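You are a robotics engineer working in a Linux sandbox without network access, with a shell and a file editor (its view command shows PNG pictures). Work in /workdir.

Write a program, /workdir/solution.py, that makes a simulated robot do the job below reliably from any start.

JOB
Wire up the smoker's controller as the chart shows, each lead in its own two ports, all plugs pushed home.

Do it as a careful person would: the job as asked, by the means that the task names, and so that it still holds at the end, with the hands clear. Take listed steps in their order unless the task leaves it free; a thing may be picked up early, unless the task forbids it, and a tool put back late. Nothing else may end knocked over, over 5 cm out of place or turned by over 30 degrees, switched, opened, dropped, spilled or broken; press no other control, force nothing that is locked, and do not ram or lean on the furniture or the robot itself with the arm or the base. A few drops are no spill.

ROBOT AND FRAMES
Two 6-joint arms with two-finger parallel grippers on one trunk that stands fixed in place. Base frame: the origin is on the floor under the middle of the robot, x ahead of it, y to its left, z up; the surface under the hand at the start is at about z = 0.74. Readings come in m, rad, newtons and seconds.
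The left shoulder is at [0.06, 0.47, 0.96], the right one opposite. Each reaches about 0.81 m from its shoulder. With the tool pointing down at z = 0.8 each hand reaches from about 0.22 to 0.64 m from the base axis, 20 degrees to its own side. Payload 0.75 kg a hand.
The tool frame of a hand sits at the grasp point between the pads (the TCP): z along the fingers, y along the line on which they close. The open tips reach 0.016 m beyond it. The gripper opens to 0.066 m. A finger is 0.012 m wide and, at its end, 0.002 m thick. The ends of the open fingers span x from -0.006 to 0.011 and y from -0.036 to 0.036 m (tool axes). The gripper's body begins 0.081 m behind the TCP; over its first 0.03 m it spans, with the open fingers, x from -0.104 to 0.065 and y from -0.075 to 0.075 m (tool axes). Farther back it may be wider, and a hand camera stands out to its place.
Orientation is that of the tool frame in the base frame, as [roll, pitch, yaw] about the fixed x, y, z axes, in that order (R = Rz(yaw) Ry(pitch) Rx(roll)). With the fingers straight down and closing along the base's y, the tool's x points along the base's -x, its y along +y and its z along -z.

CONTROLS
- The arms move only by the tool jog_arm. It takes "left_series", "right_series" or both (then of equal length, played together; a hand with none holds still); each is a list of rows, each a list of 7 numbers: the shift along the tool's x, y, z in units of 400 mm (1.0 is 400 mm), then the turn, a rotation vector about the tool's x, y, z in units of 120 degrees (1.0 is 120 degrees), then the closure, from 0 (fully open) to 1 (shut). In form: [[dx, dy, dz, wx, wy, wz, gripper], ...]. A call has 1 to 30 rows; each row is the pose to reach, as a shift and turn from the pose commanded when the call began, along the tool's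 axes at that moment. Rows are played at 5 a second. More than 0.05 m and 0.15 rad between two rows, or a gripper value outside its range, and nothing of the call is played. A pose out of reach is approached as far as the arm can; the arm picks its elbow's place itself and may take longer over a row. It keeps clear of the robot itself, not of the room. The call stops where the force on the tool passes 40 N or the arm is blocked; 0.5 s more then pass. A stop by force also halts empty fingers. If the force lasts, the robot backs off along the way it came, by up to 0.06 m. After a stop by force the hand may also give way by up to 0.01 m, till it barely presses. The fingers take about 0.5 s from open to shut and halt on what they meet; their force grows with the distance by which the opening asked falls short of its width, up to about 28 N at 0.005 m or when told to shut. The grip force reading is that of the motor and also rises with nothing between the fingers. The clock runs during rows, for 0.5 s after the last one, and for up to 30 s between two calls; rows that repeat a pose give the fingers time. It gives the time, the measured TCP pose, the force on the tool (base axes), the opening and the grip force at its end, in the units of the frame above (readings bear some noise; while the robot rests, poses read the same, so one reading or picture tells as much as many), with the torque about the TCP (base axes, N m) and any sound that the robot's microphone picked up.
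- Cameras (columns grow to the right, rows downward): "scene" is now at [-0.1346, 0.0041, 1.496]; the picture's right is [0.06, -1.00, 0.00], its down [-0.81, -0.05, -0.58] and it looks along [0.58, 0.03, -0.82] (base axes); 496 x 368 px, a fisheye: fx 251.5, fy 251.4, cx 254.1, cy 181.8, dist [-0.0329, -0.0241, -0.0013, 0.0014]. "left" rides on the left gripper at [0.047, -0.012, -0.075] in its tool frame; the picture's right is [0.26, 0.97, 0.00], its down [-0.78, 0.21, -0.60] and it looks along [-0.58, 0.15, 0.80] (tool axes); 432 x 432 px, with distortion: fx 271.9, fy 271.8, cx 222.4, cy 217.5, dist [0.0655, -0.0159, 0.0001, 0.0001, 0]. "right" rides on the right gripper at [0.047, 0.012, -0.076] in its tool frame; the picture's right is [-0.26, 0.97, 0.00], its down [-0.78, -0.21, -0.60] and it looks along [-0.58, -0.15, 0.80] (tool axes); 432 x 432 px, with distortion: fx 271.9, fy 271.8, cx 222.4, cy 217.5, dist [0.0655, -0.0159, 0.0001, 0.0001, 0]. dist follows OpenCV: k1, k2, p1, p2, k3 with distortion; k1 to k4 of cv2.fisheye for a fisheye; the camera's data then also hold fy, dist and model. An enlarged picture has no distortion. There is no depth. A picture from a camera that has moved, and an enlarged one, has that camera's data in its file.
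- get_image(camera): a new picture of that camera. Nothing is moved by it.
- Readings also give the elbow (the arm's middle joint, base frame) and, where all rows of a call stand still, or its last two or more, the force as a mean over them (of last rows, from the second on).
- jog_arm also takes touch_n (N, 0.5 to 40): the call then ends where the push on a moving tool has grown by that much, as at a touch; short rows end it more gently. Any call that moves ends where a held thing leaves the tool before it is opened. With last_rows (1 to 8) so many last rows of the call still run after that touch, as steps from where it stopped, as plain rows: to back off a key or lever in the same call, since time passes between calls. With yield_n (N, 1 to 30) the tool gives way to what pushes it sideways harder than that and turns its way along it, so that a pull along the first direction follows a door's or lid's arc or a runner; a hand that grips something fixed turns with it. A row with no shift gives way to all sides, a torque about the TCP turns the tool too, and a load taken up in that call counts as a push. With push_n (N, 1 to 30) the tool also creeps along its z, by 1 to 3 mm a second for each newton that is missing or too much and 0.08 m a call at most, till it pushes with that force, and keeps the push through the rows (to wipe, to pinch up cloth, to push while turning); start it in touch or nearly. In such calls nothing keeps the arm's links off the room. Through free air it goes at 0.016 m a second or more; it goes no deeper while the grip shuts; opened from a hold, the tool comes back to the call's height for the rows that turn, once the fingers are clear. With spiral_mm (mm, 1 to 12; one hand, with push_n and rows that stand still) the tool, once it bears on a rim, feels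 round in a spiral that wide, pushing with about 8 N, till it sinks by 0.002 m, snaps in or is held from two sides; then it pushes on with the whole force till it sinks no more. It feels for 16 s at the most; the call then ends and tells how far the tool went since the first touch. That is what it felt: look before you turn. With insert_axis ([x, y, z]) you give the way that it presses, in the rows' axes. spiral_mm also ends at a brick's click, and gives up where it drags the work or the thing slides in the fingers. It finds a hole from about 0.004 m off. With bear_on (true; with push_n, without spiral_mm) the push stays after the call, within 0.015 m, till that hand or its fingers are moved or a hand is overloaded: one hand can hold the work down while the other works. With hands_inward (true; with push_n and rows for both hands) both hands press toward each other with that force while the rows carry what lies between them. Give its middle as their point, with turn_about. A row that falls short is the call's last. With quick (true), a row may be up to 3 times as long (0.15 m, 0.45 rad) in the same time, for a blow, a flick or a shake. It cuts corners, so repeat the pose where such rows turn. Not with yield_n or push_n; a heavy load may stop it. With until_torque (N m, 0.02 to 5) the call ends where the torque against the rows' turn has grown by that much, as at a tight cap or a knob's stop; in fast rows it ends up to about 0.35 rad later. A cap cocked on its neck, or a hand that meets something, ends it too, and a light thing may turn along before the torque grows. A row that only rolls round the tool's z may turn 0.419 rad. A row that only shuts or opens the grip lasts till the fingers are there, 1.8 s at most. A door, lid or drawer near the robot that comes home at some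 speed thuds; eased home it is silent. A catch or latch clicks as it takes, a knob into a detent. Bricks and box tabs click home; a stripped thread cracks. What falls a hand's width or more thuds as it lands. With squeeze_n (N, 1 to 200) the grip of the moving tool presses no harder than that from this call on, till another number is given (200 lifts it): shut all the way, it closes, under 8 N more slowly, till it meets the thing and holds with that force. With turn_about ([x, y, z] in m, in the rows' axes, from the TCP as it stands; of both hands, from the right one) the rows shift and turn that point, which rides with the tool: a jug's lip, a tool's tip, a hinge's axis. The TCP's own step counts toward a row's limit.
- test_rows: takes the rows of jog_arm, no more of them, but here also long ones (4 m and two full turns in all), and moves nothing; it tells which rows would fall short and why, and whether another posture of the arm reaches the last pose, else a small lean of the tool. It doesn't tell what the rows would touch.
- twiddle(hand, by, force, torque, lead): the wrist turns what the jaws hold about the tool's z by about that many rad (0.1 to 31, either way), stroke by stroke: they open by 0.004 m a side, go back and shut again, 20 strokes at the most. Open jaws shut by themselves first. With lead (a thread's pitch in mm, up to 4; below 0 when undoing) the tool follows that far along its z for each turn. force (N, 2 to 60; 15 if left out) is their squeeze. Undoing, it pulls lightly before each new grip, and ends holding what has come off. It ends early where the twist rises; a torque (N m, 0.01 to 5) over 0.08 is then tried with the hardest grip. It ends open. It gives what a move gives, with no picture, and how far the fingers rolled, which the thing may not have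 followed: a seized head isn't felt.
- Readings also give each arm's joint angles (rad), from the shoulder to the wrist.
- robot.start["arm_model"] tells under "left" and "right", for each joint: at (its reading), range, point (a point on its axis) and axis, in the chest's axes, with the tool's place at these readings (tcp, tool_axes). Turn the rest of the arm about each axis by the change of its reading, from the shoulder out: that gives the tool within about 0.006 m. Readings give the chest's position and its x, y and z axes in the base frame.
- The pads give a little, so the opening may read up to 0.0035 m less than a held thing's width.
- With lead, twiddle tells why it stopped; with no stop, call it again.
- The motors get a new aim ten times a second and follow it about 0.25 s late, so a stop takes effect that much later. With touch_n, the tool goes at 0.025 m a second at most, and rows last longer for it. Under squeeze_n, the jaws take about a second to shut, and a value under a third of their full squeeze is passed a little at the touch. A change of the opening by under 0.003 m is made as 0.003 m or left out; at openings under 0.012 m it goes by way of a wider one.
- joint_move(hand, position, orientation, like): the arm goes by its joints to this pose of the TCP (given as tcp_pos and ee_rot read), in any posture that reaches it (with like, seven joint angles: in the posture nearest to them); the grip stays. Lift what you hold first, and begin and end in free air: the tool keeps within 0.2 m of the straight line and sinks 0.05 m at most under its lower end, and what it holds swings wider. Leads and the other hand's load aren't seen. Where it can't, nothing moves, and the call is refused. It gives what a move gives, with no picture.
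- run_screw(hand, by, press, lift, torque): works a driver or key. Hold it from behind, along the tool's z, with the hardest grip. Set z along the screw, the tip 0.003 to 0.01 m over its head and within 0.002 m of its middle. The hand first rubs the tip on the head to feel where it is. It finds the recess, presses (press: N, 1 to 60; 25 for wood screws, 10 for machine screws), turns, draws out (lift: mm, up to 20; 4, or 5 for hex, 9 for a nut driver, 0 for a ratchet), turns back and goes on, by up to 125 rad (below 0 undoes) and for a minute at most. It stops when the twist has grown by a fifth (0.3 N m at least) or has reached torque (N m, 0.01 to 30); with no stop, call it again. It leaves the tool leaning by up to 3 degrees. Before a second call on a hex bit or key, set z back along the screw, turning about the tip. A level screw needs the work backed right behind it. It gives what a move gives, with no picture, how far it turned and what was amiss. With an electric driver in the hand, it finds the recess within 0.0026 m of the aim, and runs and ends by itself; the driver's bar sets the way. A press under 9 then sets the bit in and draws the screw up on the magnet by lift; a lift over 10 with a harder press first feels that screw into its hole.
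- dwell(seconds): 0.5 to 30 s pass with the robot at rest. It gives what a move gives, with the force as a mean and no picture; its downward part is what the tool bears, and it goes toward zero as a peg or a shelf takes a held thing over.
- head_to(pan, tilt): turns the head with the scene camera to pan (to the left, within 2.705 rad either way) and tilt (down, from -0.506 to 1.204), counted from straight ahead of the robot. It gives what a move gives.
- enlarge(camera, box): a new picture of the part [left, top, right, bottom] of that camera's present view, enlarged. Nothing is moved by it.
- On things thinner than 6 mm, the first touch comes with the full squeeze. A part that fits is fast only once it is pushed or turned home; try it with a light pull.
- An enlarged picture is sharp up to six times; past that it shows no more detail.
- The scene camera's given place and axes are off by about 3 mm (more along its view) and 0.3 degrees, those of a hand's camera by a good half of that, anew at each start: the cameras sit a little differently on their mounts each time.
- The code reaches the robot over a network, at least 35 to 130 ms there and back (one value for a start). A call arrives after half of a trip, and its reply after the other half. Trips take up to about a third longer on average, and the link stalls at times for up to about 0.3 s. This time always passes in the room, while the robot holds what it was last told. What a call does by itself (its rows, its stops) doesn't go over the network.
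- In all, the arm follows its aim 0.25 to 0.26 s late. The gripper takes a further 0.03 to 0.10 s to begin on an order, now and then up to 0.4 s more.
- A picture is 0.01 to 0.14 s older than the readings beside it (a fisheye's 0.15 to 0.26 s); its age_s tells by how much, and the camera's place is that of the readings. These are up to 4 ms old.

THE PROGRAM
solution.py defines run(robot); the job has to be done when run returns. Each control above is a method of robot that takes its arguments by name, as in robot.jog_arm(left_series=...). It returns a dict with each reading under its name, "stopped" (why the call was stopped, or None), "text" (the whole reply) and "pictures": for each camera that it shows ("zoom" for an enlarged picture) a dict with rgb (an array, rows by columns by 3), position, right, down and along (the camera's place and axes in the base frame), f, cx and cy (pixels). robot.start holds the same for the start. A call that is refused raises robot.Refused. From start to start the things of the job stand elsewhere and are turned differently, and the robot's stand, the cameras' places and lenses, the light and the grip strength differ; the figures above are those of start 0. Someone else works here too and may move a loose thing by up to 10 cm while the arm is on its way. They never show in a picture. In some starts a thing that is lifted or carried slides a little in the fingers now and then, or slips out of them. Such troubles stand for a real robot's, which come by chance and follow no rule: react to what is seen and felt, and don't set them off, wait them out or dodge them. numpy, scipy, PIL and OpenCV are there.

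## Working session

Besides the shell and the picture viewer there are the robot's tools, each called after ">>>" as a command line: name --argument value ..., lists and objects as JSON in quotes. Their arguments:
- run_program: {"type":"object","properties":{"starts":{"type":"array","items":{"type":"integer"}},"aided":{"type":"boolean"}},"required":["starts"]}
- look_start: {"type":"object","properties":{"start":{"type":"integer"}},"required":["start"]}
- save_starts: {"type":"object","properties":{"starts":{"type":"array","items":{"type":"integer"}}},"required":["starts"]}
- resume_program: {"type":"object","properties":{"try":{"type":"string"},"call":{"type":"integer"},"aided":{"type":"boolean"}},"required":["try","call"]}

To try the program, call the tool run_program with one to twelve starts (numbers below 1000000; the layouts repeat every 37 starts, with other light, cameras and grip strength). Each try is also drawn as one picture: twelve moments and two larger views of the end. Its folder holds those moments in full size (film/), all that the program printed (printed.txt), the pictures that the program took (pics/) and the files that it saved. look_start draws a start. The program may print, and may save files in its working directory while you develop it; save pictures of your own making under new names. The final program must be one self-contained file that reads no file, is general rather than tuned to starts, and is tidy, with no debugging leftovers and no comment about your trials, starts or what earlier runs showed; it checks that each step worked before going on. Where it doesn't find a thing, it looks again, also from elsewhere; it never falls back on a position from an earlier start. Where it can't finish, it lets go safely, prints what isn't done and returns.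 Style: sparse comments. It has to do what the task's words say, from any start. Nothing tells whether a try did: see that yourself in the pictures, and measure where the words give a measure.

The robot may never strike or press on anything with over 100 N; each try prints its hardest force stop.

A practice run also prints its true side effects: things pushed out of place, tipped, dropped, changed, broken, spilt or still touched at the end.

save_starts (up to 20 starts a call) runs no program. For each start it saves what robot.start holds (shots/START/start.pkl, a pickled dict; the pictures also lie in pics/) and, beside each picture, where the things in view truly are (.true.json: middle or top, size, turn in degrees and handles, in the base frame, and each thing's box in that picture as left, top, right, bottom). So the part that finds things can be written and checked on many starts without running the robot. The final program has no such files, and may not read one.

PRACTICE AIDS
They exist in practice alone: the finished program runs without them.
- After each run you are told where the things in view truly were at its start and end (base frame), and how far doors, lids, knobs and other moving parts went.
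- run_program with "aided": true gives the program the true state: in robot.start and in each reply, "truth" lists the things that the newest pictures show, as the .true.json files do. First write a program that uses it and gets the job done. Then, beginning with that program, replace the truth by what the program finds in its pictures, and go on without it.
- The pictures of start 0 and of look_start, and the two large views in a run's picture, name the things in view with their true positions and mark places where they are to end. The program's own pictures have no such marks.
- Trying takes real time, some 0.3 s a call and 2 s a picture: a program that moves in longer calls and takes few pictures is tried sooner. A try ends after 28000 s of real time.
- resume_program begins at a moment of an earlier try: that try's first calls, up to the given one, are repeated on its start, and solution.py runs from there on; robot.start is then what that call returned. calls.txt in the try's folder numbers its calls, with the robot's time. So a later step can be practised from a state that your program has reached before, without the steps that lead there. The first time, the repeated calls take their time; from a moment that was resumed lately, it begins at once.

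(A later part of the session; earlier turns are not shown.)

```bash
cd /workdir; cat dev/ed.py dev/sum.sh dev/main.py dev/rec.py dev/build.sh; dev/sum.sh 022 46 | cut -c1-200 | sed -n 1,140p
```

```text
class Ed:
    def __init__(s,name): import glob; s.p=glob.glob(f'/workdir/src/{name}*')[0]; s.s=open(s.p).read()
    def sub(s,old,new,cnt=1):
        assert s.s.count(old)>=1,old
        s.s=s.s.replace(old,new) if cnt==0 else s.s.replace(old,new,cnt); s.save(); return s
    def block(s,start,end,new):
        a=s.s.index(start); b=s.s.index(end,a+1) if end else len(s.s); s.s=s.s[:a]+new+s.s[b:]; s.save(); return s
    def save(s): open(s.p,'w').write(s.s)
#!/bin/bash
# short account of runs
for d in /workdir/runs/$1_start${2:-*}; do echo "== $(basename $d)"; python3 - $d <<'P'
import sys,re
out=''
for l in open(sys.argv[1]+'/printed.txt'):
    l=l.rstrip(); w=l.split()
    if not w: continue
    if w[0]=='MOVE':
        m=re.match(r'MOVE (\d+) (\w)\w+ (\w\w\w)\w* \[(.*?)\] port (\w+) \[(.*?)\] (\S+) ?(\w*)',l)
        xy=[float(x) for x in m[4].split()]; a=[round(float(x)) for x in m[6].split()]
        out+=f'\n{m[1]} {m[2]} {m[3]} {xy[0]:.2f},{xy[1]:.2f} p{m[5]} {a} {"flip" if m[7]=="-1" else ""}{m[8]}'.replace(', ',' ')
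    elif w[0]=='dab': out+='.'
    elif w[0]=='ring' and float(w[1])<0.55: out+='?'
    elif w[0]=='lay': out+=' L'+w[4]
    elif w[0]=='seated': out+=' '+w[1][0]+'%.1f'%float(l.split('[')[1].split(']')[0].split()[2])
    elif w[0] in('Trying','GAVE','DONE','Traceback') or 'Error' in w[0]: out+=' !'+l.replace('Trying again: the ','')[:70]
    elif w[0]=='inspect': last=l
print(out.strip())
P
done

RESUME = None
def run(robot):
    rec = Rec(robot); job = None
    try:
        if RESUME:
            rec.n0 = RESUME[1]
            job = restore(f'/workdir/runs/{RESUME[0]}/state_{RESUME[1]}.pkl', rec)
        else:
            job = Job(rec)
            job.prepare()
        job.wire()
        print('DONE')
    except Trouble as t:
        print('GAVE UP', t); job.let_go(); job.report()
    finally:
        rec.save()
        print('\n' * 2100)

# ---- dev only: recording and replay
import pickle as _pk, os as _os
class Rec:
    n0 = 0
    def __init__(s, robot, replay=None, upto=0):
        s.robot, s.Refused, s.log, s.queue = robot, getattr(robot, 'Refused', KeyError), [], []
        if replay:
            old = _pk.load(open(replay, 'rb'))
            s.log.append(old[0]); s.start = s.unpack(old[0][2]); s.queue = old[1:1 + upto]
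        else:
            s.start = robot.start; s.log.append(('start', {}, s.pack(robot.start)))
    def pack(s, r):
        r = dict(r); r['pictures'] = {k: dict(p, rgb=cv2.imencode('.png', p['rgb'])[1]) for k, p in r.get('pictures', {}).items()}; return r
    def unpack(s, r):
        r = dict(r); r['pictures'] = {k: dict(p, rgb=cv2.imdecode(p['rgb'], 1)) for k, p in r['pictures'].items()}; return r
    def __getattr__(s, name):
        def call(**k):
            if s.queue:
                e = s.queue.pop(0); assert e[0] == name, ('replay mismatch', len(s.log), e[0], name)
                s.log.append(e); return s.unpack(e[2])
            if s.robot is None: raise SystemExit('end of replay')
            r = getattr(s.robot, name)(**k); s.log.append((name, k, s.pack(r))); return r
        return call
    @property
    def n(s): return len(s.log) - 1 + s.n0
    def save(s): _pk.dump(s.log, open('log.pkl', 'wb'))
def say(*a):
    print(*[np.array2string(np.asarray(x, float), precision=4 if np.abs(x).max() < 2 else 1, suppress_small=True, max_line_width=200).replace('  ', ' ') if isinstance(x, (np.ndarray, list, float, np.floating)) else x for x in a], flush=True)
_MINE = ('Job', 'Arm', 'Board', 'Room', 'View', 'Plug', 'Grip', 'Move')
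class _Save(_pk.Pickler):
    def persistent_id(s, o):
        if isinstance(o, Rec): return 'ROBOT'
        if isinstance(o, type) and o.__name__ in _MINE: return o.__name__
def mark(job):
    if not isinstance(job.robot, Rec) or job.robot.robot is None: return
    n = max(i for i, e in enumerate(job.robot.log) if e[0] in ('jog_arm', 'dwell', 'head_to', 'start')) + job.robot.n0
    sheets = job.board.sheets; job.board.sheets = {z: np.uint8(np.round(v)) for z, v in sheets.items()}
    keep, job.mishaps = job.mishaps, None
    with open(f'state_{n}.pkl', 'wb') as f: _Save(f).dump(job)
    job.mishaps = keep
    job.board.sheets = sheets; print('MARK', n, 't', round(job.robot.log[n - job.robot.n0][2].get('time', 0)), flush=True)
def restore(path, robot):
    class _Load(_pk.Unpickler):
        def persistent_load(s, k): return robot if k == 'ROBOT' else globals()[k]
    job = _Load(open(path, 'rb')).load(); job.board.sheets = {z: np.float32(v) for z, v in job.board.sheets.items()}
    job.mishaps = (Trouble, robot.Refused, ValueError, cv2.error)
    for k, v in dict(sighted={}, seatings=[0] * 12, heights={}).items(): job.__dict__.setdefault(k, v)
    for a in job.arms.values(): a.__dict__.setdefault('upset', False)
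    return job
#!/bin/bash
cd /workdir; cat src/0*.py dev/rec.py "$@" > solution.py; python3 -m py_compile solution.py && echo built
== 022_start46
63 r gre 0.29,-0.10 p4 [40 0 -40 20]  L0.17. T-0.3
96 r gre 0.28,-0.36 p11 [40 0 0 0] .............. !green plug does not enter its port.
237 r gre 0.29,-0.36 p11 [32 15 0 0] ..... T-0.3
303 l red 0.33,-0.01 p0 [40 0 -10 40]  L0.17.. T0.5
342 l red 0.38,0.18 p7 [32 15 -10 0] . T-0.1
379 l pur 0.33,0.37 p2 [40 0 30 -30]  L0.17. T-0.5
415 l pur 0.41,0.20 pNone [0 0 0 0] 
437 l pur 0.31,0.12 p9 [32 0 -30 0] . T-0.4
474 l yel 0.42,0.40 p8 [40 0 -20 40]  L0.17. T-0.4
514 r yel 0.36,-0.20 p3 [32 30 0 0] . T0.5
552 r blu 0.42,-0.51 p5 [40 15 -20 40]  L0.17. T-0.0
591 r blu 0.34,-0.41 p10 [32 -15 0 0] . T0.5
627 r ora 0.45,-0.45 p6 [24 0 20 -40]  L0.17. T0.2
664 l ora 0.32,0.20 p1 [24 0 0 0] . T0.3 !DONE
```

```bash
cd /workdir; awk '/^MOVE 96/,/^MOVE 303/' runs/022_start46/printed.txt | cut -c1-170; cat dev/pick.py; cat dev/calls.py
```

```text
MOVE 96 right green [ 0.2841 -0.363 ] port 11 [40. 0. 0. 0.] 1 
 sight 2 0.8812 [ 0.2839 -0.3619 0.747 ] [-0.9986 0.0511 -0.0133]
 sight 2 0.8875 [ 0.2845 -0.362  0.7472] [-0.9986 0.0523 -0.0084]
 sight 2 0.8875 [ 0.2844 -0.3624 0.7473] [-0.9985 0.0537 -0.0053]
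 down [40. 0.] 0.034 [ 1.492 -0.4993 0.5202] [8.5 1.3 7.2]
 in hand 1 0.5813 [ 3.2 -0.1 10.3] [-0. 39.9] 0.0136
 bring 0.13 0.5 28
 in hand 1 0.6375 [ 2.7 -0.3 12. ] [ 0.4 42.6] 0.0136
 ring 0.9466 [-1.586  0.4054 0.9456]
 ring 0.9532 [-0.6211 0.1409 0.5957]
 in hand 1 0.6 [ 2.4 -0.3 12.9] [ 0.7 42.2] 0.0136
 dab [0. 0.] [ 0.608  1.9595 -1.8837]
  push 7 [ 0.3 1.9 11.5] [ 3.3 4.2 13.1] 
  push 11 [ 0.3 2. 11.4] [-4. -7.8 18.9] 
 dab [0. 0.] [-0.3 -0.9 -2.7]
  push 7 [ 0. -0.7 11.2] [-1.1 0.8 17.4] 
  push 11 [ 0.2 -0.6 11. ] [ 0.8 4. 21.4] 
 ring 0.9378 [-0.9247 -0.0725 0.621 ]
 in hand 1 0.5687 [ 2.4 -0.3 12.7] [ 0.4 42.1] 0.0136
 dab [-0.5 0.5] [ 1.9 -0.2 -2.5]
 dab [-0.5 0.5] [ 0.6 -1.4 -2.5]
  push 7 [ 1.5 -1.7 11.3] [ 1.7 3.9 14.1] 
  push 11 [ 1.6 -1.7 11.2] [-0.9 2.1 21.9] 
 ring 0.9416 [-0.6827 0.0982 0.4622]
 in hand 1 0.5813 [ 2.4 -0.3 12.8] [ 0.6 41.1] 0.0136
 dab [-0.5 0.5] [-0.2 -0.5 -2.4]
  push 7 [ 0.7 -0.8 11.3] [-1.3 1. 17.4] 
  push 11 [ 0.7 -0.8 11.2] [-3.9 -3.4 22.2] 
 dab [-1.  0.5] [-0.3 1.9 -2.2]
  push 7 [ 1.2 1.9 11.5] [ 0.4 2.7 16.9] 
  push 11 [ 1.2 1.9 11.5] [-6.3 -8. 21.7] 
 ring 0.9536 [-0.7338 0.0983 0.4844]
 in hand 1 0.5625 [ 2.5 -0.3 12.3] [ 0.4 41.6] 0.0136
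 dab [-1.  0.5] [ 0.2 0.2 -2.2]
  push 7 [ 1.8 0.2 11.7] [-1.7 -2.9 15.4] 
  push 11 [ 1.5 0.1 11.8] [-3.5 -2.3 21. ] 
 dab [-1.5 0. ] [-2.5 0.6 -1.3]
  push 7 [-0.7 0.8 11.5] [ 0.3 -0.1 13.9] 
  push 11 [-0.8 0.8 11.4] [ 4.4 6.1 18.4] 
 ring 0.9419 [-0.835  0.3055 0.5534]
 in hand 4 0.575 [ 2.4 -0.3 12.5] [ 0.7 40.7] 0.0136
 dab [-1. 0.] [-0.7333 -1.2253 -1.8769]
  push 7 [ 0.6 -0.9 11.8] [-0.4 2.7 17.2] 
  push 11 [ 0.6 -0.8 11.7] [-2.8 -2.8 21.1] 
 dab [-1. 1.] [-0.8 0. -2. ]
  push 7 [ 0.9 -0.2 11.6] [-2.7 -4.7 15.5] 
  push 11 [ 1.1 -0.1 11.4] [-2.6 -0.7 23.1] 
 ring 0.9506 [-0.8387 0.0958 0.3921]
 in hand 1 0.6062 [ 2.4 -0.3 12.4] [ 0.3 41.4] 0.0136
 dab [-1.5 -1. ] [-0.2 -1.3 -2.1]
  push 7 [ 2.1 0.7 11.8] [ 8.5 9.1 14.1] 
  push 11 [ 2.2 0.7 11.8] [-5.3 -6.1 20.5] 
 dab [-1.5 -1. ] [-1.1746 -0.7215 -1.9507]
  push 7 [ 1.1 0.7 11.8] [ 1.7 0.8 15.1] 
  push 11 [ 1.1 0.7 11.8] [ 2.2 2.2 20.8] 
 ring 0.9487 [-0.675  0.0975 0.648 ]
 in hand 7 0.5437 [ 2.2 -0.4 12.8] [ 0.8 41.8] 0.0136
 dab [-1.5 -1.5] [-1.4 -0.6 -2.3]
  push 7 [ 0.5 1.2 11.5] [ 3.9 2.8 11.6] 
  push 11 [ 0.6 1.1 11.3] [ 5.  6.9 19.7] 
 dab [ 0. -2.5] [ 0.7 -2. -0.5]
  push 7 [ 0.5 0.7 11.8] [ 2.3 -0.6 9.5] 
  push 11 [ 0.6 0.8 11.7] [ 0.7 -0.1 16.5] 
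Trying again: the green plug does not enter its port.
MARK 233 t 285
inspect 4:0.82/-0.2
survey red0:0.329/-0.013/-96/0.94,0.367/0.318/84/0.94 ora1:0.452/-0.427/-90/0.90,0.461/-0.097/84/0.76 yel0:0.420/0.398/90/0.90,0.408/0.071/-90/0.71 gre0:0.294/-0.358/-108
options red:2.5 ora:8.1 yel:3.9 gre:-7.4 blu:7.1 pur:3.7
MOVE 237 right green [ 0.2941 -0.358 ] port 11 [32. 15. 0. 0.] 1 
 sight 2 0.7875 [ 0.2924 -0.3565 0.7477] [-0.3363 -0.9415 -0.02 ]
 sight 3 0.8625 [ 0.2927 -0.3565 0.7475] [-0.3389 -0.9405 -0.0243]
 sight 3 0.8875 [ 0.2924 -0.3563 0.748 ] [-0.3318 -0.9429 -0.0274]
 down [32. 15.] 0.0372 [-0.8702 0.2496 -0.5786] [-6.4 -3.6 6.3]
 in hand 1 0.6438 [ 5.4 0.1 11.4] [ 0.8 31.3] 0.0139
 bring 0.13 0.5 30
 in hand 1 0.7188 [ 5. -0.2 12.8] [-0.3 32. ] 0.0136
 ring 0.9535 [-1.4929 0.0566 0.1927]
 ring 0.9469 [-0.998  0.205  0.3484]
 in hand 1 0.75 [ 5.2 -0.1 12.1] [ 0. 31.4] 0.0136
 dab [0. 0.] [ 1.0145 -1.3885 -0.3994]
  push 7 [ 1. -1.5 12. ] [-0.5 -2.2 11.1] 
  push 11 [ 1.1 -1.2 11.6] [-2.1 -1.9 16.5] 
 dab [-0.5 0. ] [-0.725 -0.0199 -1.2806]
  push 7 [-0.1 -0. 12.5] [ 2.6 3.4 13.1] 
  push 11 [-0.2 -0.1 12.4] [ 0.9 -0.8 18.1] 
 ring 0.9472 [-0.5733 0.1031 0.3234]
 in hand 1 0.7312 [ 5. -0.2 12.6] [-0.2 32.1] 0.0136
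 dab [0. 0.5] [-0.6487 0.6785 -1.2679]
  push 7 [-0.5 0.1 12.6] [-0.7 -3.3 12.9] 
  push 11 [-0.5 0.1 12.5] [ 2.2 3.5 19.2] 
 dab [1. 1.] [ 2.1 2.7 -1.3]
  push 7 [ 1.5 2.6 12.4] [ 3.  2.1 12.1] 
  push 11 [ 1.6 2.7 12.3] [-8.6 -9.5 22.3] 
 ring 0.9508 [-0.7393 0.2649 0.2238]
 in hand 1 0.75 [ 5.2 -0. 12. ] [ 0.1 31.2] 0.0136
 dab [1. 1.] [ 1.3 0.3 -2.8]
  push 7 [-0.1 -0.9 4.2] [-1.4 -4.5 11.4] 
  push 11 [-0.0967 -0.889 -1.4348] [-2.4 -1.4 19.2] snap
 stands 0.7188 [ 1.2027 -0.0491 -0.3079]
 seated True [ 1.2027 -0.0491 -0.3079] [-0.0122 0.0094 -0.9999]
MARK 298 t 358
inspect 11:0.83/-0.0 4:0.69/-0.2
survey red0:0.329/-0.013/-96/0.94,0.367/0.319/84/0.94 ora0:0.452/-0.427/-90/0.90,0.461/-0.097/84/0.76 yel0:0.420/0.398/90/0.90,0.408/0.071/-90/0.71 blu1:0.454/-0.181/84/0
options red:2.5 ora:5.5 yel:2.9 blu:3.6 pur:3.7
MOVE 303 left red [ 0.3291 -0.013 ] port 0 [ 40.  0. -10. 40.] 1 
"""pick.py cols size run:idx,idx run:idx ... (idx may be 'bN' = last hand picture before call N)"""
import sys,pickle,glob,cv2,numpy as np
sys.path.insert(0,'/workdir/dev'); from mont import mont
ims,lab=[],[]
for a in sys.argv[3:]:
    run,sel=a.split(':'); r,s=run.split('_'); L=pickle.load(open(f'/workdir/runs/{r}_start{s}/log.pkl','rb'))
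    for t in sel.split(','):
        if t[0]=='b': idx=[max(i for i in range(1,min(int(t[1:]),len(L))) if L[i][2]['pictures'] and L[i][1]['camera']!='scene')]
        elif t[0]=='s': idx=[i for i in range(1,min(int(t[1:-1])+1,len(L))) if L[i][2]['pictures'] and L[i][1]['camera']=='scene'][-3:]; idx=[idx['lmr'.index(t[-1])]]
        elif '-' in t: x,y=map(int,t.split('-')); idx=[i for i in range(x,min(y+1,len(L))) if L[i][2]['pictures'] and L[i][1]['camera']!='scene']
        else: idx=[int(t)]
        for i in idx: ims.append((255*(cv2.imdecode(list(L[i][2]['pictures'].values())[0]['rgb'],1)[...,::-1]/255.)**0.8).astype(np.uint8)); lab.append(f'{s}:{i}')
mont(ims,int(sys.argv[1]),int(sys.argv[2]),labels=lab); print(len(ims))
import pickle,sys,numpy as np
L=pickle.load(open(f'/workdir/runs/{sys.argv[1].replace("_","_start")}/log.pkl','rb'))
for i in range(int(sys.argv[2]),min(int(sys.argv[3])+1,len(L))):
    e=L[i]
    if e[0]=='jog_arm':
        h='left' if 'left_series' in e[1] else 'right'
        r=e[2]; print(i,h[0],len(e[1][h+'_series']),np.round(r[h+'_tcp_pos'],3),np.round(np.delete(r[h+'_joint angles'],2),2),r[h+'_force'],r[h+'_gripper_width'],(r['stopped'] or '')[:60],r.get('heard') or '')
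```

```bash
cd /workdir; python3 dev/pick.py 6 300 022_46:115-175,255-298; python3 dev/calls.py 022_46 112 140
```

```text
15
112 r 4 [ 0.477 -0.116  0.868] [ 0.92  0.54  1.71 -1.22  0.67  1.8 ] [-2.6, -1.4, -7.8] 0.0136  
114 r 5 [ 0.484 -0.117  0.848] [ 0.9   0.59  1.69 -1.24  0.64  1.83] [-1.3, -0.9, 3.5] 0.0136  
115 r 1 [ 0.502 -0.117  0.849] [ 0.87  0.61  1.64 -1.23  0.63  1.79] [-9.8, -9.6, 3.4] 0.0136  
118 r 1 [ 0.501 -0.116  0.844] [ 0.87  0.63  1.64 -1.24  0.63  1.79] [-1.7, -2.3, 3.6] 0.0136  
119 r 3 [ 0.502 -0.114  0.84 ] [ 0.88  0.64  1.64 -1.28  0.63  1.84] [2.8, 2.5, 4.8] 0.0136  
120 r 4 [ 0.502 -0.114  0.84 ] [ 0.88  0.64  1.64 -1.29  0.62  1.84] [3.3, 4.2, 13.1] 0.0136  
121 r 4 [ 0.502 -0.114  0.84 ] [ 0.88  0.64  1.64 -1.29  0.62  1.84] [-4.0, -7.8, 18.9] 0.0136  
122 r 4 [ 0.502 -0.113  0.84 ] [ 0.88  0.64  1.64 -1.29  0.62  1.84] [1.3, 2.1, -2.1] 0.0136  
123 r 1 [ 0.503 -0.111  0.85 ] [ 0.88  0.62  1.63 -1.27  0.63  1.82] [0.9, -2.0, -8.0] 0.0136  
124 r 1 [ 0.503 -0.112  0.852] [ 0.88  0.62  1.63 -1.26  0.64  1.8 ] [8.2, 9.5, -6.7] 0.0136  
125 r 2 [ 0.502 -0.116  0.846] [ 0.87  0.62  1.64 -1.25  0.63  1.8 ] [0.0, 3.8, 4.2] 0.0136  
126 r 4 [ 0.502 -0.116  0.84 ] [ 0.87  0.64  1.64 -1.26  0.63  1.82] [-3.4, -2.3, 6.4] 0.0136  
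127 r 4 [ 0.502 -0.116  0.84 ] [ 0.87  0.64  1.64 -1.27  0.63  1.83] [-1.1, 0.8, 17.4] 0.0136  
128 r 4 [ 0.502 -0.116  0.839] [ 0.87  0.64  1.64 -1.28  0.63  1.83] [0.8, 4.0, 21.4] 0.0136  
129 r 4 [ 0.502 -0.116  0.84 ] [ 0.87  0.64  1.64 -1.28  0.63  1.83] [3.0, 3.6, -1.0] 0.0136  
130 r 1 [ 0.501 -0.116  0.847] [ 0.87  0.62  1.64 -1.25  0.63  1.8 ] [0.1, -2.8, -6.7] 0.0136  
133 r 1 [ 0.501 -0.114  0.845] [ 0.88  0.63  1.64 -1.25  0.63  1.81] [-8.3, -11.3, 2.9] 0.0136  
134 r 1 [ 0.502 -0.116  0.846] [ 0.88  0.62  1.64 -1.26  0.63  1.82] [8.2, 12.0, -7.3] 0.0136  
135 r 10 [ 0.504 -0.116  0.84 ] [ 0.87  0.64  1.64 -1.28  0.62  1.84] [-7.5, -10.7, 4.6] 0.0136  
136 r 2 [ 0.503 -0.115  0.846] [ 0.87  0.63  1.64 -1.26  0.63  1.82] [0.3, -1.1, -7.1] 0.0136  
137 r 1 [ 0.501 -0.115  0.848] [ 0.88  0.62  1.64 -1.25  0.63  1.8 ] [9.1, 8.1, -7.3] 0.0136  
138 r 1 [ 0.501 -0.116  0.845] [ 0.88  0.63  1.64 -1.25  0.64  1.81] [-8.1, -11.0, 3.6] 0.0136  
139 r 4 [ 0.503 -0.117  0.84 ] [ 0.87  0.64  1.64 -1.27  0.63  1.83] [1.2, 1.4, 5.5] 0.0136  
140 r 4 [ 0.503 -0.117  0.839] [ 0.87  0.64  1.64 -1.28  0.62  1.84] [1.7, 3.9, 14.1] 0.0136  
```

View /workdir/pics/m.png

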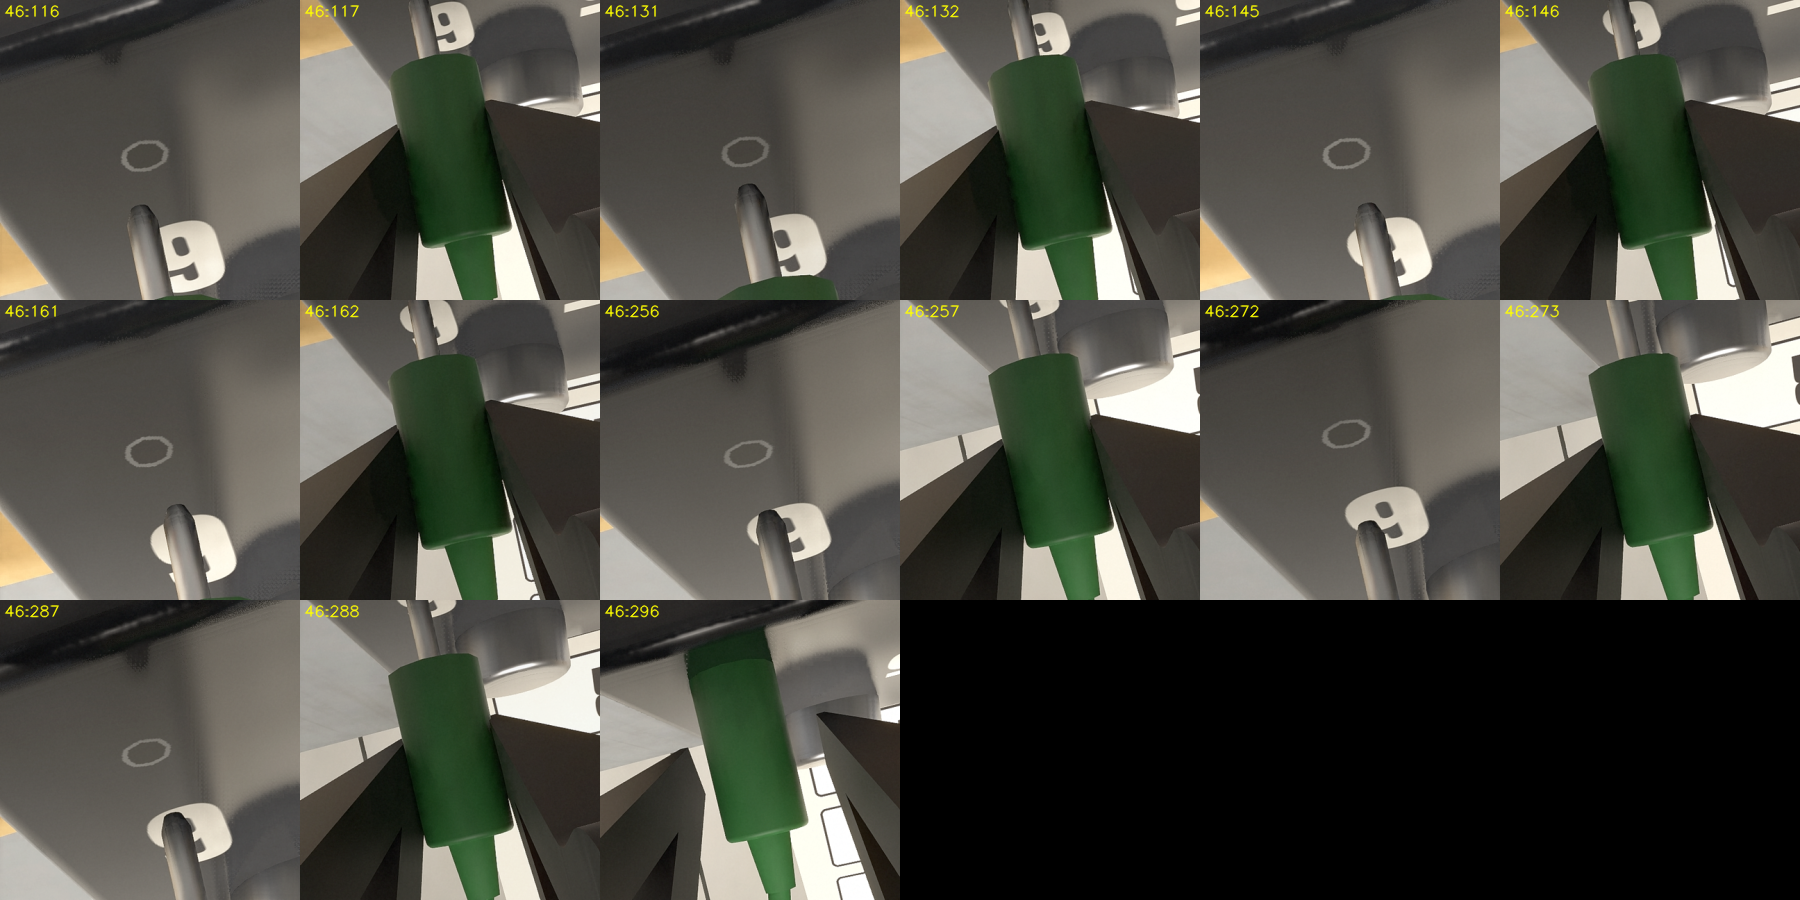

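```bash
cd /workdir; cat > dev/hole.py <<'E'
import re,glob,sys,numpy as np
rows=[]
for f in sorted(sum([glob.glob(f'runs/{r}_start*/printed.txt') for r in sys.argv[1:]],[])):
    cur=None
    for l in open(f):
        w=l.split()
        if not w: continue
        vec=lambda k=0: np.array([float(x) for x in re.findall(r'\[(.*?)\]',l)[k].split()])
        if w[0]=='MOVE':
            m=re.match(r'MOVE (\d+) (\w)\w+ (\w\w\w)\w* \[(.*?)\] port (\w+) \[(.*?)\]',l)
            cur=dict(run=f.split('/')[1],n=m[1],hand=m[2],col=m[3],port=m[5],a=[float(x) for x in m[6].split()],dabs=[],push=[],ring=[])
        elif cur is None: continue
        elif w[0]=='dab': cur['dabs'].append(vec(1)); cur['push'].append([])
        elif w[0]=='push' and cur['push']: cur['push'][-1].append((int(w[1]),vec(0),'snap' in l))
        elif w[0]=='ring': cur['ring'].append((float(w[1]),vec(0)))
        elif w[0]=='in': cur['held']=(vec(0),vec(1))
        elif w[0]=='seated' and w[1]=='True':
            cur['seat']=vec(0); rows.append(cur); cur=None
import pickle; pickle.dump(rows,open('/tmp/hole.pkl','wb'))
for r in rows:
    pin=14 if r['col'] in('gre','yel') else 10
    if len(r['dabs'])>2:
        print(r['run'][:3],r['run'][9:],r['n'],r['hand'],r['col'],r['port'],'tilt',r['held'][1][1],'az',r['a'][2],'seat',np.round(r['seat'],1),'snap',np.round(r['push'][-1][-1][1],1),'|',*[f"{d[0]:.1f},{d[1]:.1f}"+(f"/{p[0][1][2]-pin:.1f}" if p else '/-') for d,p in zip(r['dabs'],r['push'])])
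n=np.array([len(r['dabs']) for r in rows]); print(len(n),np.bincount(n))
for thin in(0,1):
  for ctl in (0,1):
    R=[r for r in rows if (r['col'] in('gre','yel'))==thin and (int(r['port'])>=6)==ctl]
    S=np.array([r['seat'] for r in R]); F=np.array([r['push'][-1][-1][1] for r in R])
    print('thin',thin,'ctl',ctl,len(R),'dabs',np.mean([len(r['dabs']) for r in R]).round(2),'seat',S.mean(0).round(2),S.std(0).round(2),'snap',F.mean(0).round(2),F.std(0).round(2),'corr xz',np.corrcoef(S[:,0],F[:,2])[0,1].round(2),np.corrcoef(F[:,0],F[:,2])[0,1].round(2))
E
python3 dev/hole.py 021 022 | cut -c1-260
```

```text
021 1 272 r yel 3 tilt 25.4 az 0.0 seat [-0.8  0.4  2.9] snap [-1.5 -0.1  0. ] | 1.3,1.7/-0.9 -0.7,3.8/- 0.2,0.6/-7.9
021 10 352 r yel 3 tilt 31.2 az 0.0 seat [-1.5  0.1  0.5] snap [-2.7  0.1 -0.3] | 1.5,0.3/0.1 0.1,-0.2/-0.3 0.4,-0.6/-7.5
021 3 251 l red 7 tilt 57.2 az -10.0 seat [-0.1  0.1  0.3] snap [-0.5  0.7 -2.3] | -2.0,0.0/-1.6 0.9,-1.7/- -2.5,-0.0/-4.4
021 4 345 r yel 3 tilt 22.0 az 0.0 seat [-0.2 -0.  -0.2] snap [-1.7  0.1 -1. ] | 1.5,2.4/- 0.3,2.3/- 1.4,2.6/- 0.1,1.5/-0.7 0.2,0.7/-1.4
021 4 444 l pur 9 tilt 28.3 az -10.0 seat [-0.   0.2  0.3] snap [-0.1 -0.3 -0.2] | 2.1,-1.4/- 0.2,-2.2/- 0.7,-0.4/-4.3
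021 6 452 l ora 1 tilt 31.6 az 40.0 seat [ 0.   0.4 -0.4] snap [-0.7 -0.2 -2.6] | 0.9,-1.6/-5.5 0.0,-0.4/-4.4 -0.2,1.1/-7.5
022 37 63 l red 0 tilt 27.3 az 10.0 seat [-2.1 -0.4  0.3] snap [-2.7 -0.6  0.4] | 0.5,-0.4/-0.3 -0.2,0.3/-0.6 -0.6,-0.6/-4.2
022 37 221 l pur 2 tilt 42.2 az 30.0 seat [ 1.7  0.9 -0.3] snap [1.2 0.8 0.7] | 1.7,-1.5/- 1.4,-1.7/- 1.5,0.6/-4.8
022 37 342 r gre 4 tilt 31.6 az 0.0 seat [-0.9  0.1  0.2] snap [-2.1 -0.3  0.3] | 0.7,-0.6/0.3 -0.8,2.2/- -0.1,-0.2/-7.2
022 37 500 r yel 3 tilt 26.0 az 0.0 seat [-0.9  0.1  0. ] snap [-2.5  0.8  0.4] | 0.3,1.2/-0.1 0.1,0.0/-0.9 0.1,-0.1/-7.3
022 41 342 r yel 3 tilt 29.4 az 0.0 seat [-1.5 -0.1 -0. ] snap [-1.7 -0.3 -0.7] | 1.9,2.1/- 1.0,1.5/-0.2 0.0,1.2/-0.8 0.8,-1.7/-0.4 -1.1,-0.8/-7.7
022 43 214 r blu 5 tilt 32.3 az -20.0 seat [-1.1  0.4  0.5] snap [-3.9 -0.   0.1] | 2.5,0.0/- 0.7,1.1/-1.1 -0.7,-0.1/-4.6
022 43 508 r yel 3 tilt 28.9 az 0.0 seat [-1.5 -0.3  0. ] snap [-2.2 -0.9 -0.5] | 1.3,2.1/- 1.3,1.2/-0.3 2.5,1.5/- 0.9,0.6/-0.3 0.6,-0.1/-4.8
022 46 237 r gre 11 tilt 31.2 az 0.0 seat [ 1.2 -0.  -0.3] snap [-0.1 -0.9 -1.4] | 1.0,-1.4/-2.0 -0.7,-0.0/-1.5 -0.6,0.7/-1.4 2.1,2.7/-1.6 1.3,0.3/-9.8
022 47 368 r yel 3 tilt 40.0 az 0.0 seat [-1.6  0.1  0.7] snap [-1.6  0.9 -0.2] | 1.6,1.0/0.3 0.2,0.7/0.5 0.7,0.0/0.1 0.8,-0.0/0.1 0.1,-0.8/-0.2 -0.4,-0.0/-4.6
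022 47 434 r gre 4 tilt 36.4 az -10.0 seat [-0.6 -0.   0.1] snap [-1.5 -0.3 -0.4] | 1.9,-1.8/- 0.0,-0.2/-0.4 0.5,-0.1/-4.8
219 [  0 185  18  11   0   4   1]
thin 0 ctl 0 75 dabs 1.17 seat [-0.32  0.01  0.17] [0.91 0.57 0.48] snap [-0.81 -0.01 -0.09] [1.01 0.69 0.64] corr xz 0.02 0.04
thin 0 ctl 1 71 dabs 1.13 seat [ 0.03 -0.06 -0.14] [0.61 0.32 0.31] snap [-0.25 -0.06 -0.79] [0.82 0.65 0.58] corr xz -0.37 -0.18
thin 1 ctl 0 37 dabs 1.89 seat [-0.67 -0.18  0.33] [0.74 0.32 1.37] snap [-1.56 -0.15 -0.39] [0.93 0.49 0.72] corr xz -0.04 -0.16
thin 1 ctl 1 36 dabs 1.17 seat [ 0.19 -0.07 -0.31] [0.57 0.23 0.18] snap [-0.48  0.14 -1.08] [0.73 0.74 1.07] corr xz 0.02 0.3
```

```bash
cd /workdir; dev/sum.sh 022 41 | grep '?' ; dev/sum.sh 022 47 | grep -A2 'fingers'; grep -n -B8 -A12 'ring 0.[0-4]' runs/022_start41/printed.txt | cut -c1-150 | head -50; grep -B7 'did not shut' runs/022_start47/printed.txt | cut -c1-150
```

```text
522 l ora 0.39,0.27 p1 [24 0 10 0] ???. T-0.0 !DONE
98 l ora 0.36,0.19 p1 [24 0 0 0]  !fingers did not shut on the orange plug alone.
117 l ora 0.35,0.18 p1 [24 0 0 0] . T0.3
150 l red 0.46,0.38 p0 [32 0 20 -40]  L0.17. T0.3
26-survey red0:0.467/0.140/-78/0.89,0.392/0.467/102/0.88 ora2:0.394/-0.118/114/0.94,0.508/-0.434/-66/0.92 yel1:0.305/0.089/-126/0.95,0.442/0.397/66/0.
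27-options red:2.2 ora:9.5 yel:7.4 gre:3.4 blu:-7.7 pur:6.1
28-MOVE 97 right blue [ 0.4115 -0.362 ] port 10 [24. 0. 0. 0.] 1 
29- sight 2 0.8875 [ 0.4125 -0.3614 0.747 ] [-0.9979 0.0635 0.0085]
30- sight 2 0.8875 [ 0.4125 -0.3612 0.7474] [-0.9982 0.0595 0.0109]
31- sight 2 0.8875 [ 0.4127 -0.361  0.7477] [-0.9982 0.0596 0.0042]
32- down [24. 0.] 0.034 [ 0.147  1.153 -0.9251] [ 4.5 -0.7 7.8]
33- in hand 1 0.6062 [ 4.  0.1 10. ] [ 0. 23.6] 0.0137
34: bring 0.13 0.5 28
35- in hand 1 0.7063 [ 3.3 -0.2 11. ] [-0.9 26.6] 0.0137
36- ring 0.9368 [-0.674  0.1369 0.3943]
37- ring 0.9076 [ 0.3252 0.1915 -0.375 ]
38- in hand 1 0.6562 [ 3.4 -0.2 11. ] [-0.7 26.3] 0.0137
39- dab [0. 0.] [ 0.3259 -0.503 -1.5904]
40-  push 7 [ 1.7 -0.8 6.1] [ 0.4 -6.3 13.6] 
41-  push 11 [ 1.6 -0.6 3.1] [ 4.1 5.3 16. ] 
42-  push 15 [ 1.5368 -0.6738 -0.6711] [-4.2 -9.7 23.8] snap
43- stands 0.75 [ 0.8499 -0.5273 0.0983]
44- seated True [ 0.8499 -0.5273 0.0983] [ 0.0197 0.0581 -0.9981]
45-MARK 126 t 175
46-inspect 10:0.68/-0.1 5:0.69/0.6
--
68-survey red1:0.451/0.444/156/0.87 ora0:0.394/-0.118/114/0.94,0.508/-0.434/-66/0.92 yel0:0.310/0.096/-120/0.95,0.420/0.413/72/0.92 gre1:0.402/-0.010/
69-options red:-8.3 ora:4.5 yel:3.9 gre:3.4 pur:6.1
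70-MOVE 170 left red [0.4505 0.444 ] port 7 [32. 15. 0. 0.] 1 
71- sight 2 0.8875 [0.4469 0.4438 0.7462] [-0.8963 0.443 -0.0209]
72- sight 2 0.8875 [0.4472 0.4437 0.7469] [-0.8957 0.4444 -0.0162]
73- sight 2 0.8875 [0.4471 0.444 0.7469] [-0.8962 0.4436 -0.0084]
74- down [32. 15.] 0.0372 [0.4194 0.1188 0.1471] [-15.8  0.7  7.3]
75- in hand 1 0.5875 [ 5.5 -0.1 11.3] [ 1.1 31.8] 0.0137
76: bring 0.13 0.5 30
77- in hand 1 0.7188 [ 5.5 -0.1 11.2] [ 0.9 31. ] 0.0137
78- ring 0.938 [-0.3545 0.1315 0.8025]
79- ring 0.9517 [-0.26  0.2387 0.739 ]
80- in hand 1 0.575 [ 5.5 -0.1 11.2] [ 0.6 31.3] 0.0137
81- dab [0. 0.] [-1.5 -0.3 -2.1]
82-  push 7 [ 0.1 -0.2 4.2] [-1.4 3.4 11.4] 
83-  push 11 [-0.3037 -0.1205 -1.2413] [ 3.1 2.3 13.6] snap
84- stands 0.6 [ 0.857  0.2025 -0.4399]
85- seated True [ 0.857  0.2025 -0.4399] [ 0.0006 -0.033 -0.9995]
86-MARK 199 t 272
87-inspect 0:0.76/0.4 10:0.69/-0.1 7:0.83/-0.2 5:0.71/0.5
88-survey ora1:0.394/-0.118/114/0.94,0.508/-0.434/-66/0.92 yel0:0.310/0.096/-120/0.95,0.420/0.413/72/0.92 gre1:0.402/-0.010/90/0.94,0.388/-0.342/-90/0
--
109-survey ora2:0.371/-0.150/132/0.93,0.510/-0.445/-72/0.91 yel0:0.310/0.096/-120/0.95,0.420/0.413/72/0.92 gre0:0.309/-0.352/-174/0.95 pur1:0.305/0.39
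110-options ora:9.4 yel:4.1 gre:-8.7 pur:5.1
111-MOVE 241 right green [ 0.3085 -0.352 ] port 11 [32. 0. 0. 0.] 1 
112- sight 2 0.825 [ 0.3094 -0.3525 0.7418] [-0.9897 -0.1428 -0.013 ]
113- sight 2 0.825 [ 0.3093 -0.3523 0.7435] [-0.9898 -0.1424 -0.0035]
114- sight 2 0.825 [ 0.3093 -0.352  0.7447] [-0.9895 -0.1443 -0.0024]
survey red2:0.459/0.375/72/0.93,0.369/0.052/-102/0.86 ora2:0.359/0.191/-168/0.95 yel1:0.390/-0.013/-78/0.93,0.332/0.315/96/0.93 gre1:0.270/-0.472/-90/
options red:6.2 ora:-3.8 yel:7.4 gre:4.5 blu:4.5 pur:5.3
MOVE 98 left orange [0.3594 0.191 ] port 1 [24. 0. 0. 0.] 1 
 sight 3 0.6687 [0.3568 0.1896 0.7559] [-0.8255 -0.0918 -0.5568]
 sight 3 0.8125 [0.3562 0.1898 0.7553] [-0.8307 -0.0923 -0.549 ]
 sight 3 0.8125 [0.3558 0.1898 0.7551] [-0.8379 -0.0951 -0.5375]
 down [24. 0.] 0.034 [ 0.6588 -1.1231 1.3828] [-0.5 1.2 -8. ]
Trying again: the fingers did not shut on the orange plug alone.
```

```bash
cd /workdir; awk '/^MOVE 522/,/DONE/' runs/022_start41/printed.txt | cut -c1-150; python3 dev/pick.py 5 360 022_41:540-560 022_47:100-112,118-128; python3 dev/calls.py 022_47 104 113
```

```text
MOVE 522 left orange [0.3885 0.265 ] port 1 [24. 0. 10. 0.] 1 
 sight 3 0.8875 [0.3858 0.2638 0.7491] [-0.8955 0.4376 -0.0813]
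 sight 3 0.8938 [0.3856 0.2637 0.7488] [-0.8956 0.4385 -0.0753]
 sight 3 0.8875 [0.3839 0.2648 0.7477] [-0.8963 0.441 -0.0464]
 down [24. 15.] 0.0372 [-0.2521 -0.4575 -0.3748] [-12.5  5.8  5. ]
 in hand 7 0.5375 [13.9 -0.3 13.3] [-0.9 24.1] 0.0137
 bring 0.13 0.5 34
 in hand 1 0.7875 [13.9 -0.2 13.5] [-1. 21.8] 0.0137
 ring 0. [-2.1 12.  0. ]
 ring 0. [12. 12.3 0. ]
 ring 0. [-2.5 7.2 0. ]
 ring 0.9465 [-0.3329 0.3171 -0.4449]
 in hand 1 0.7812 [13.9 -0.2 13.4] [-0.8 21.5] 0.0137
 dab [0. 0.] [ 0.1493 -0.6977 -1.2028]
  push 7 [-0.1 -0.6 4.8] [ 5.4 -2.9 9.5] 
  push 11 [-1.9014 -0.7334 -1.1373] [ 2.  1.5 15.8] snap
 stands 0.8938 [-1.3557 -0.4108 -0.0111]
 seated True [-1.3557 -0.4108 -0.0111] [ 0.0054 -0.0004 -1.  ]
MARK 554 t 730
inspect 0:0.80/0.5 2:0.59/0.0 1:0.84/-0.7 10:0.69/0.4 7:0.61/0.4 11:0.80/-0.2 8:0.86/-0.4 9:0.80/-0.9 6:0.71/-0.2 5:0.64/0.9 4:0.66/-0.2 3:0.80/-0.5
DONE
11
104 l 3 [0.358 0.196 0.775] [ 0.8   0.48  1.94 -0.2   0.65  1.1 ] [-2.8, 2.6, 4.3] 0.0341  
106 l 1 [0.362 0.191 0.777] [ 0.8   0.48  1.92 -0.18  0.65  1.08] [-7.1, 6.9, 3.9] 0.0341  
107 l 1 [0.362 0.191 0.778] [ 0.8   0.48  1.93 -0.17  0.65  1.07] [8.1, -9.0, -7.4] 0.0341  
108 l 6 [0.358 0.193 0.765] [ 0.8   0.51  1.94 -0.17  0.62  1.08] [3.3, -1.3, 5.1] 0.0341  
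109 l 1 [0.361 0.191 0.768] [ 0.8   0.5   1.93 -0.18  0.62  1.09] [-0.5, 1.2, -8.0] 0.0341  
110 l 4 [0.362 0.188 0.774] [ 0.8   0.49  1.93 -0.18  0.63  1.09] [0.4, -1.5, -3.2] 0.0  
111 l 3 [0.363 0.189 0.774] [ 0.8   0.49  1.93 -0.19  0.63  1.1 ] [-1.8, 4.1, -4.3] 0.0341  
112 l 8 [0.344 0.188 0.883] [ 0.84  0.22  1.91 -0.14  0.91  1.07] [0.9, 0.8, -7.1] 0.0341  
113 l 13 [0.302 0.538 1.04 ] [-0.31 -0.35  2.    0.04  1.5  -0.29] [10.5, 2.4, 2.5] 0.0341  
```

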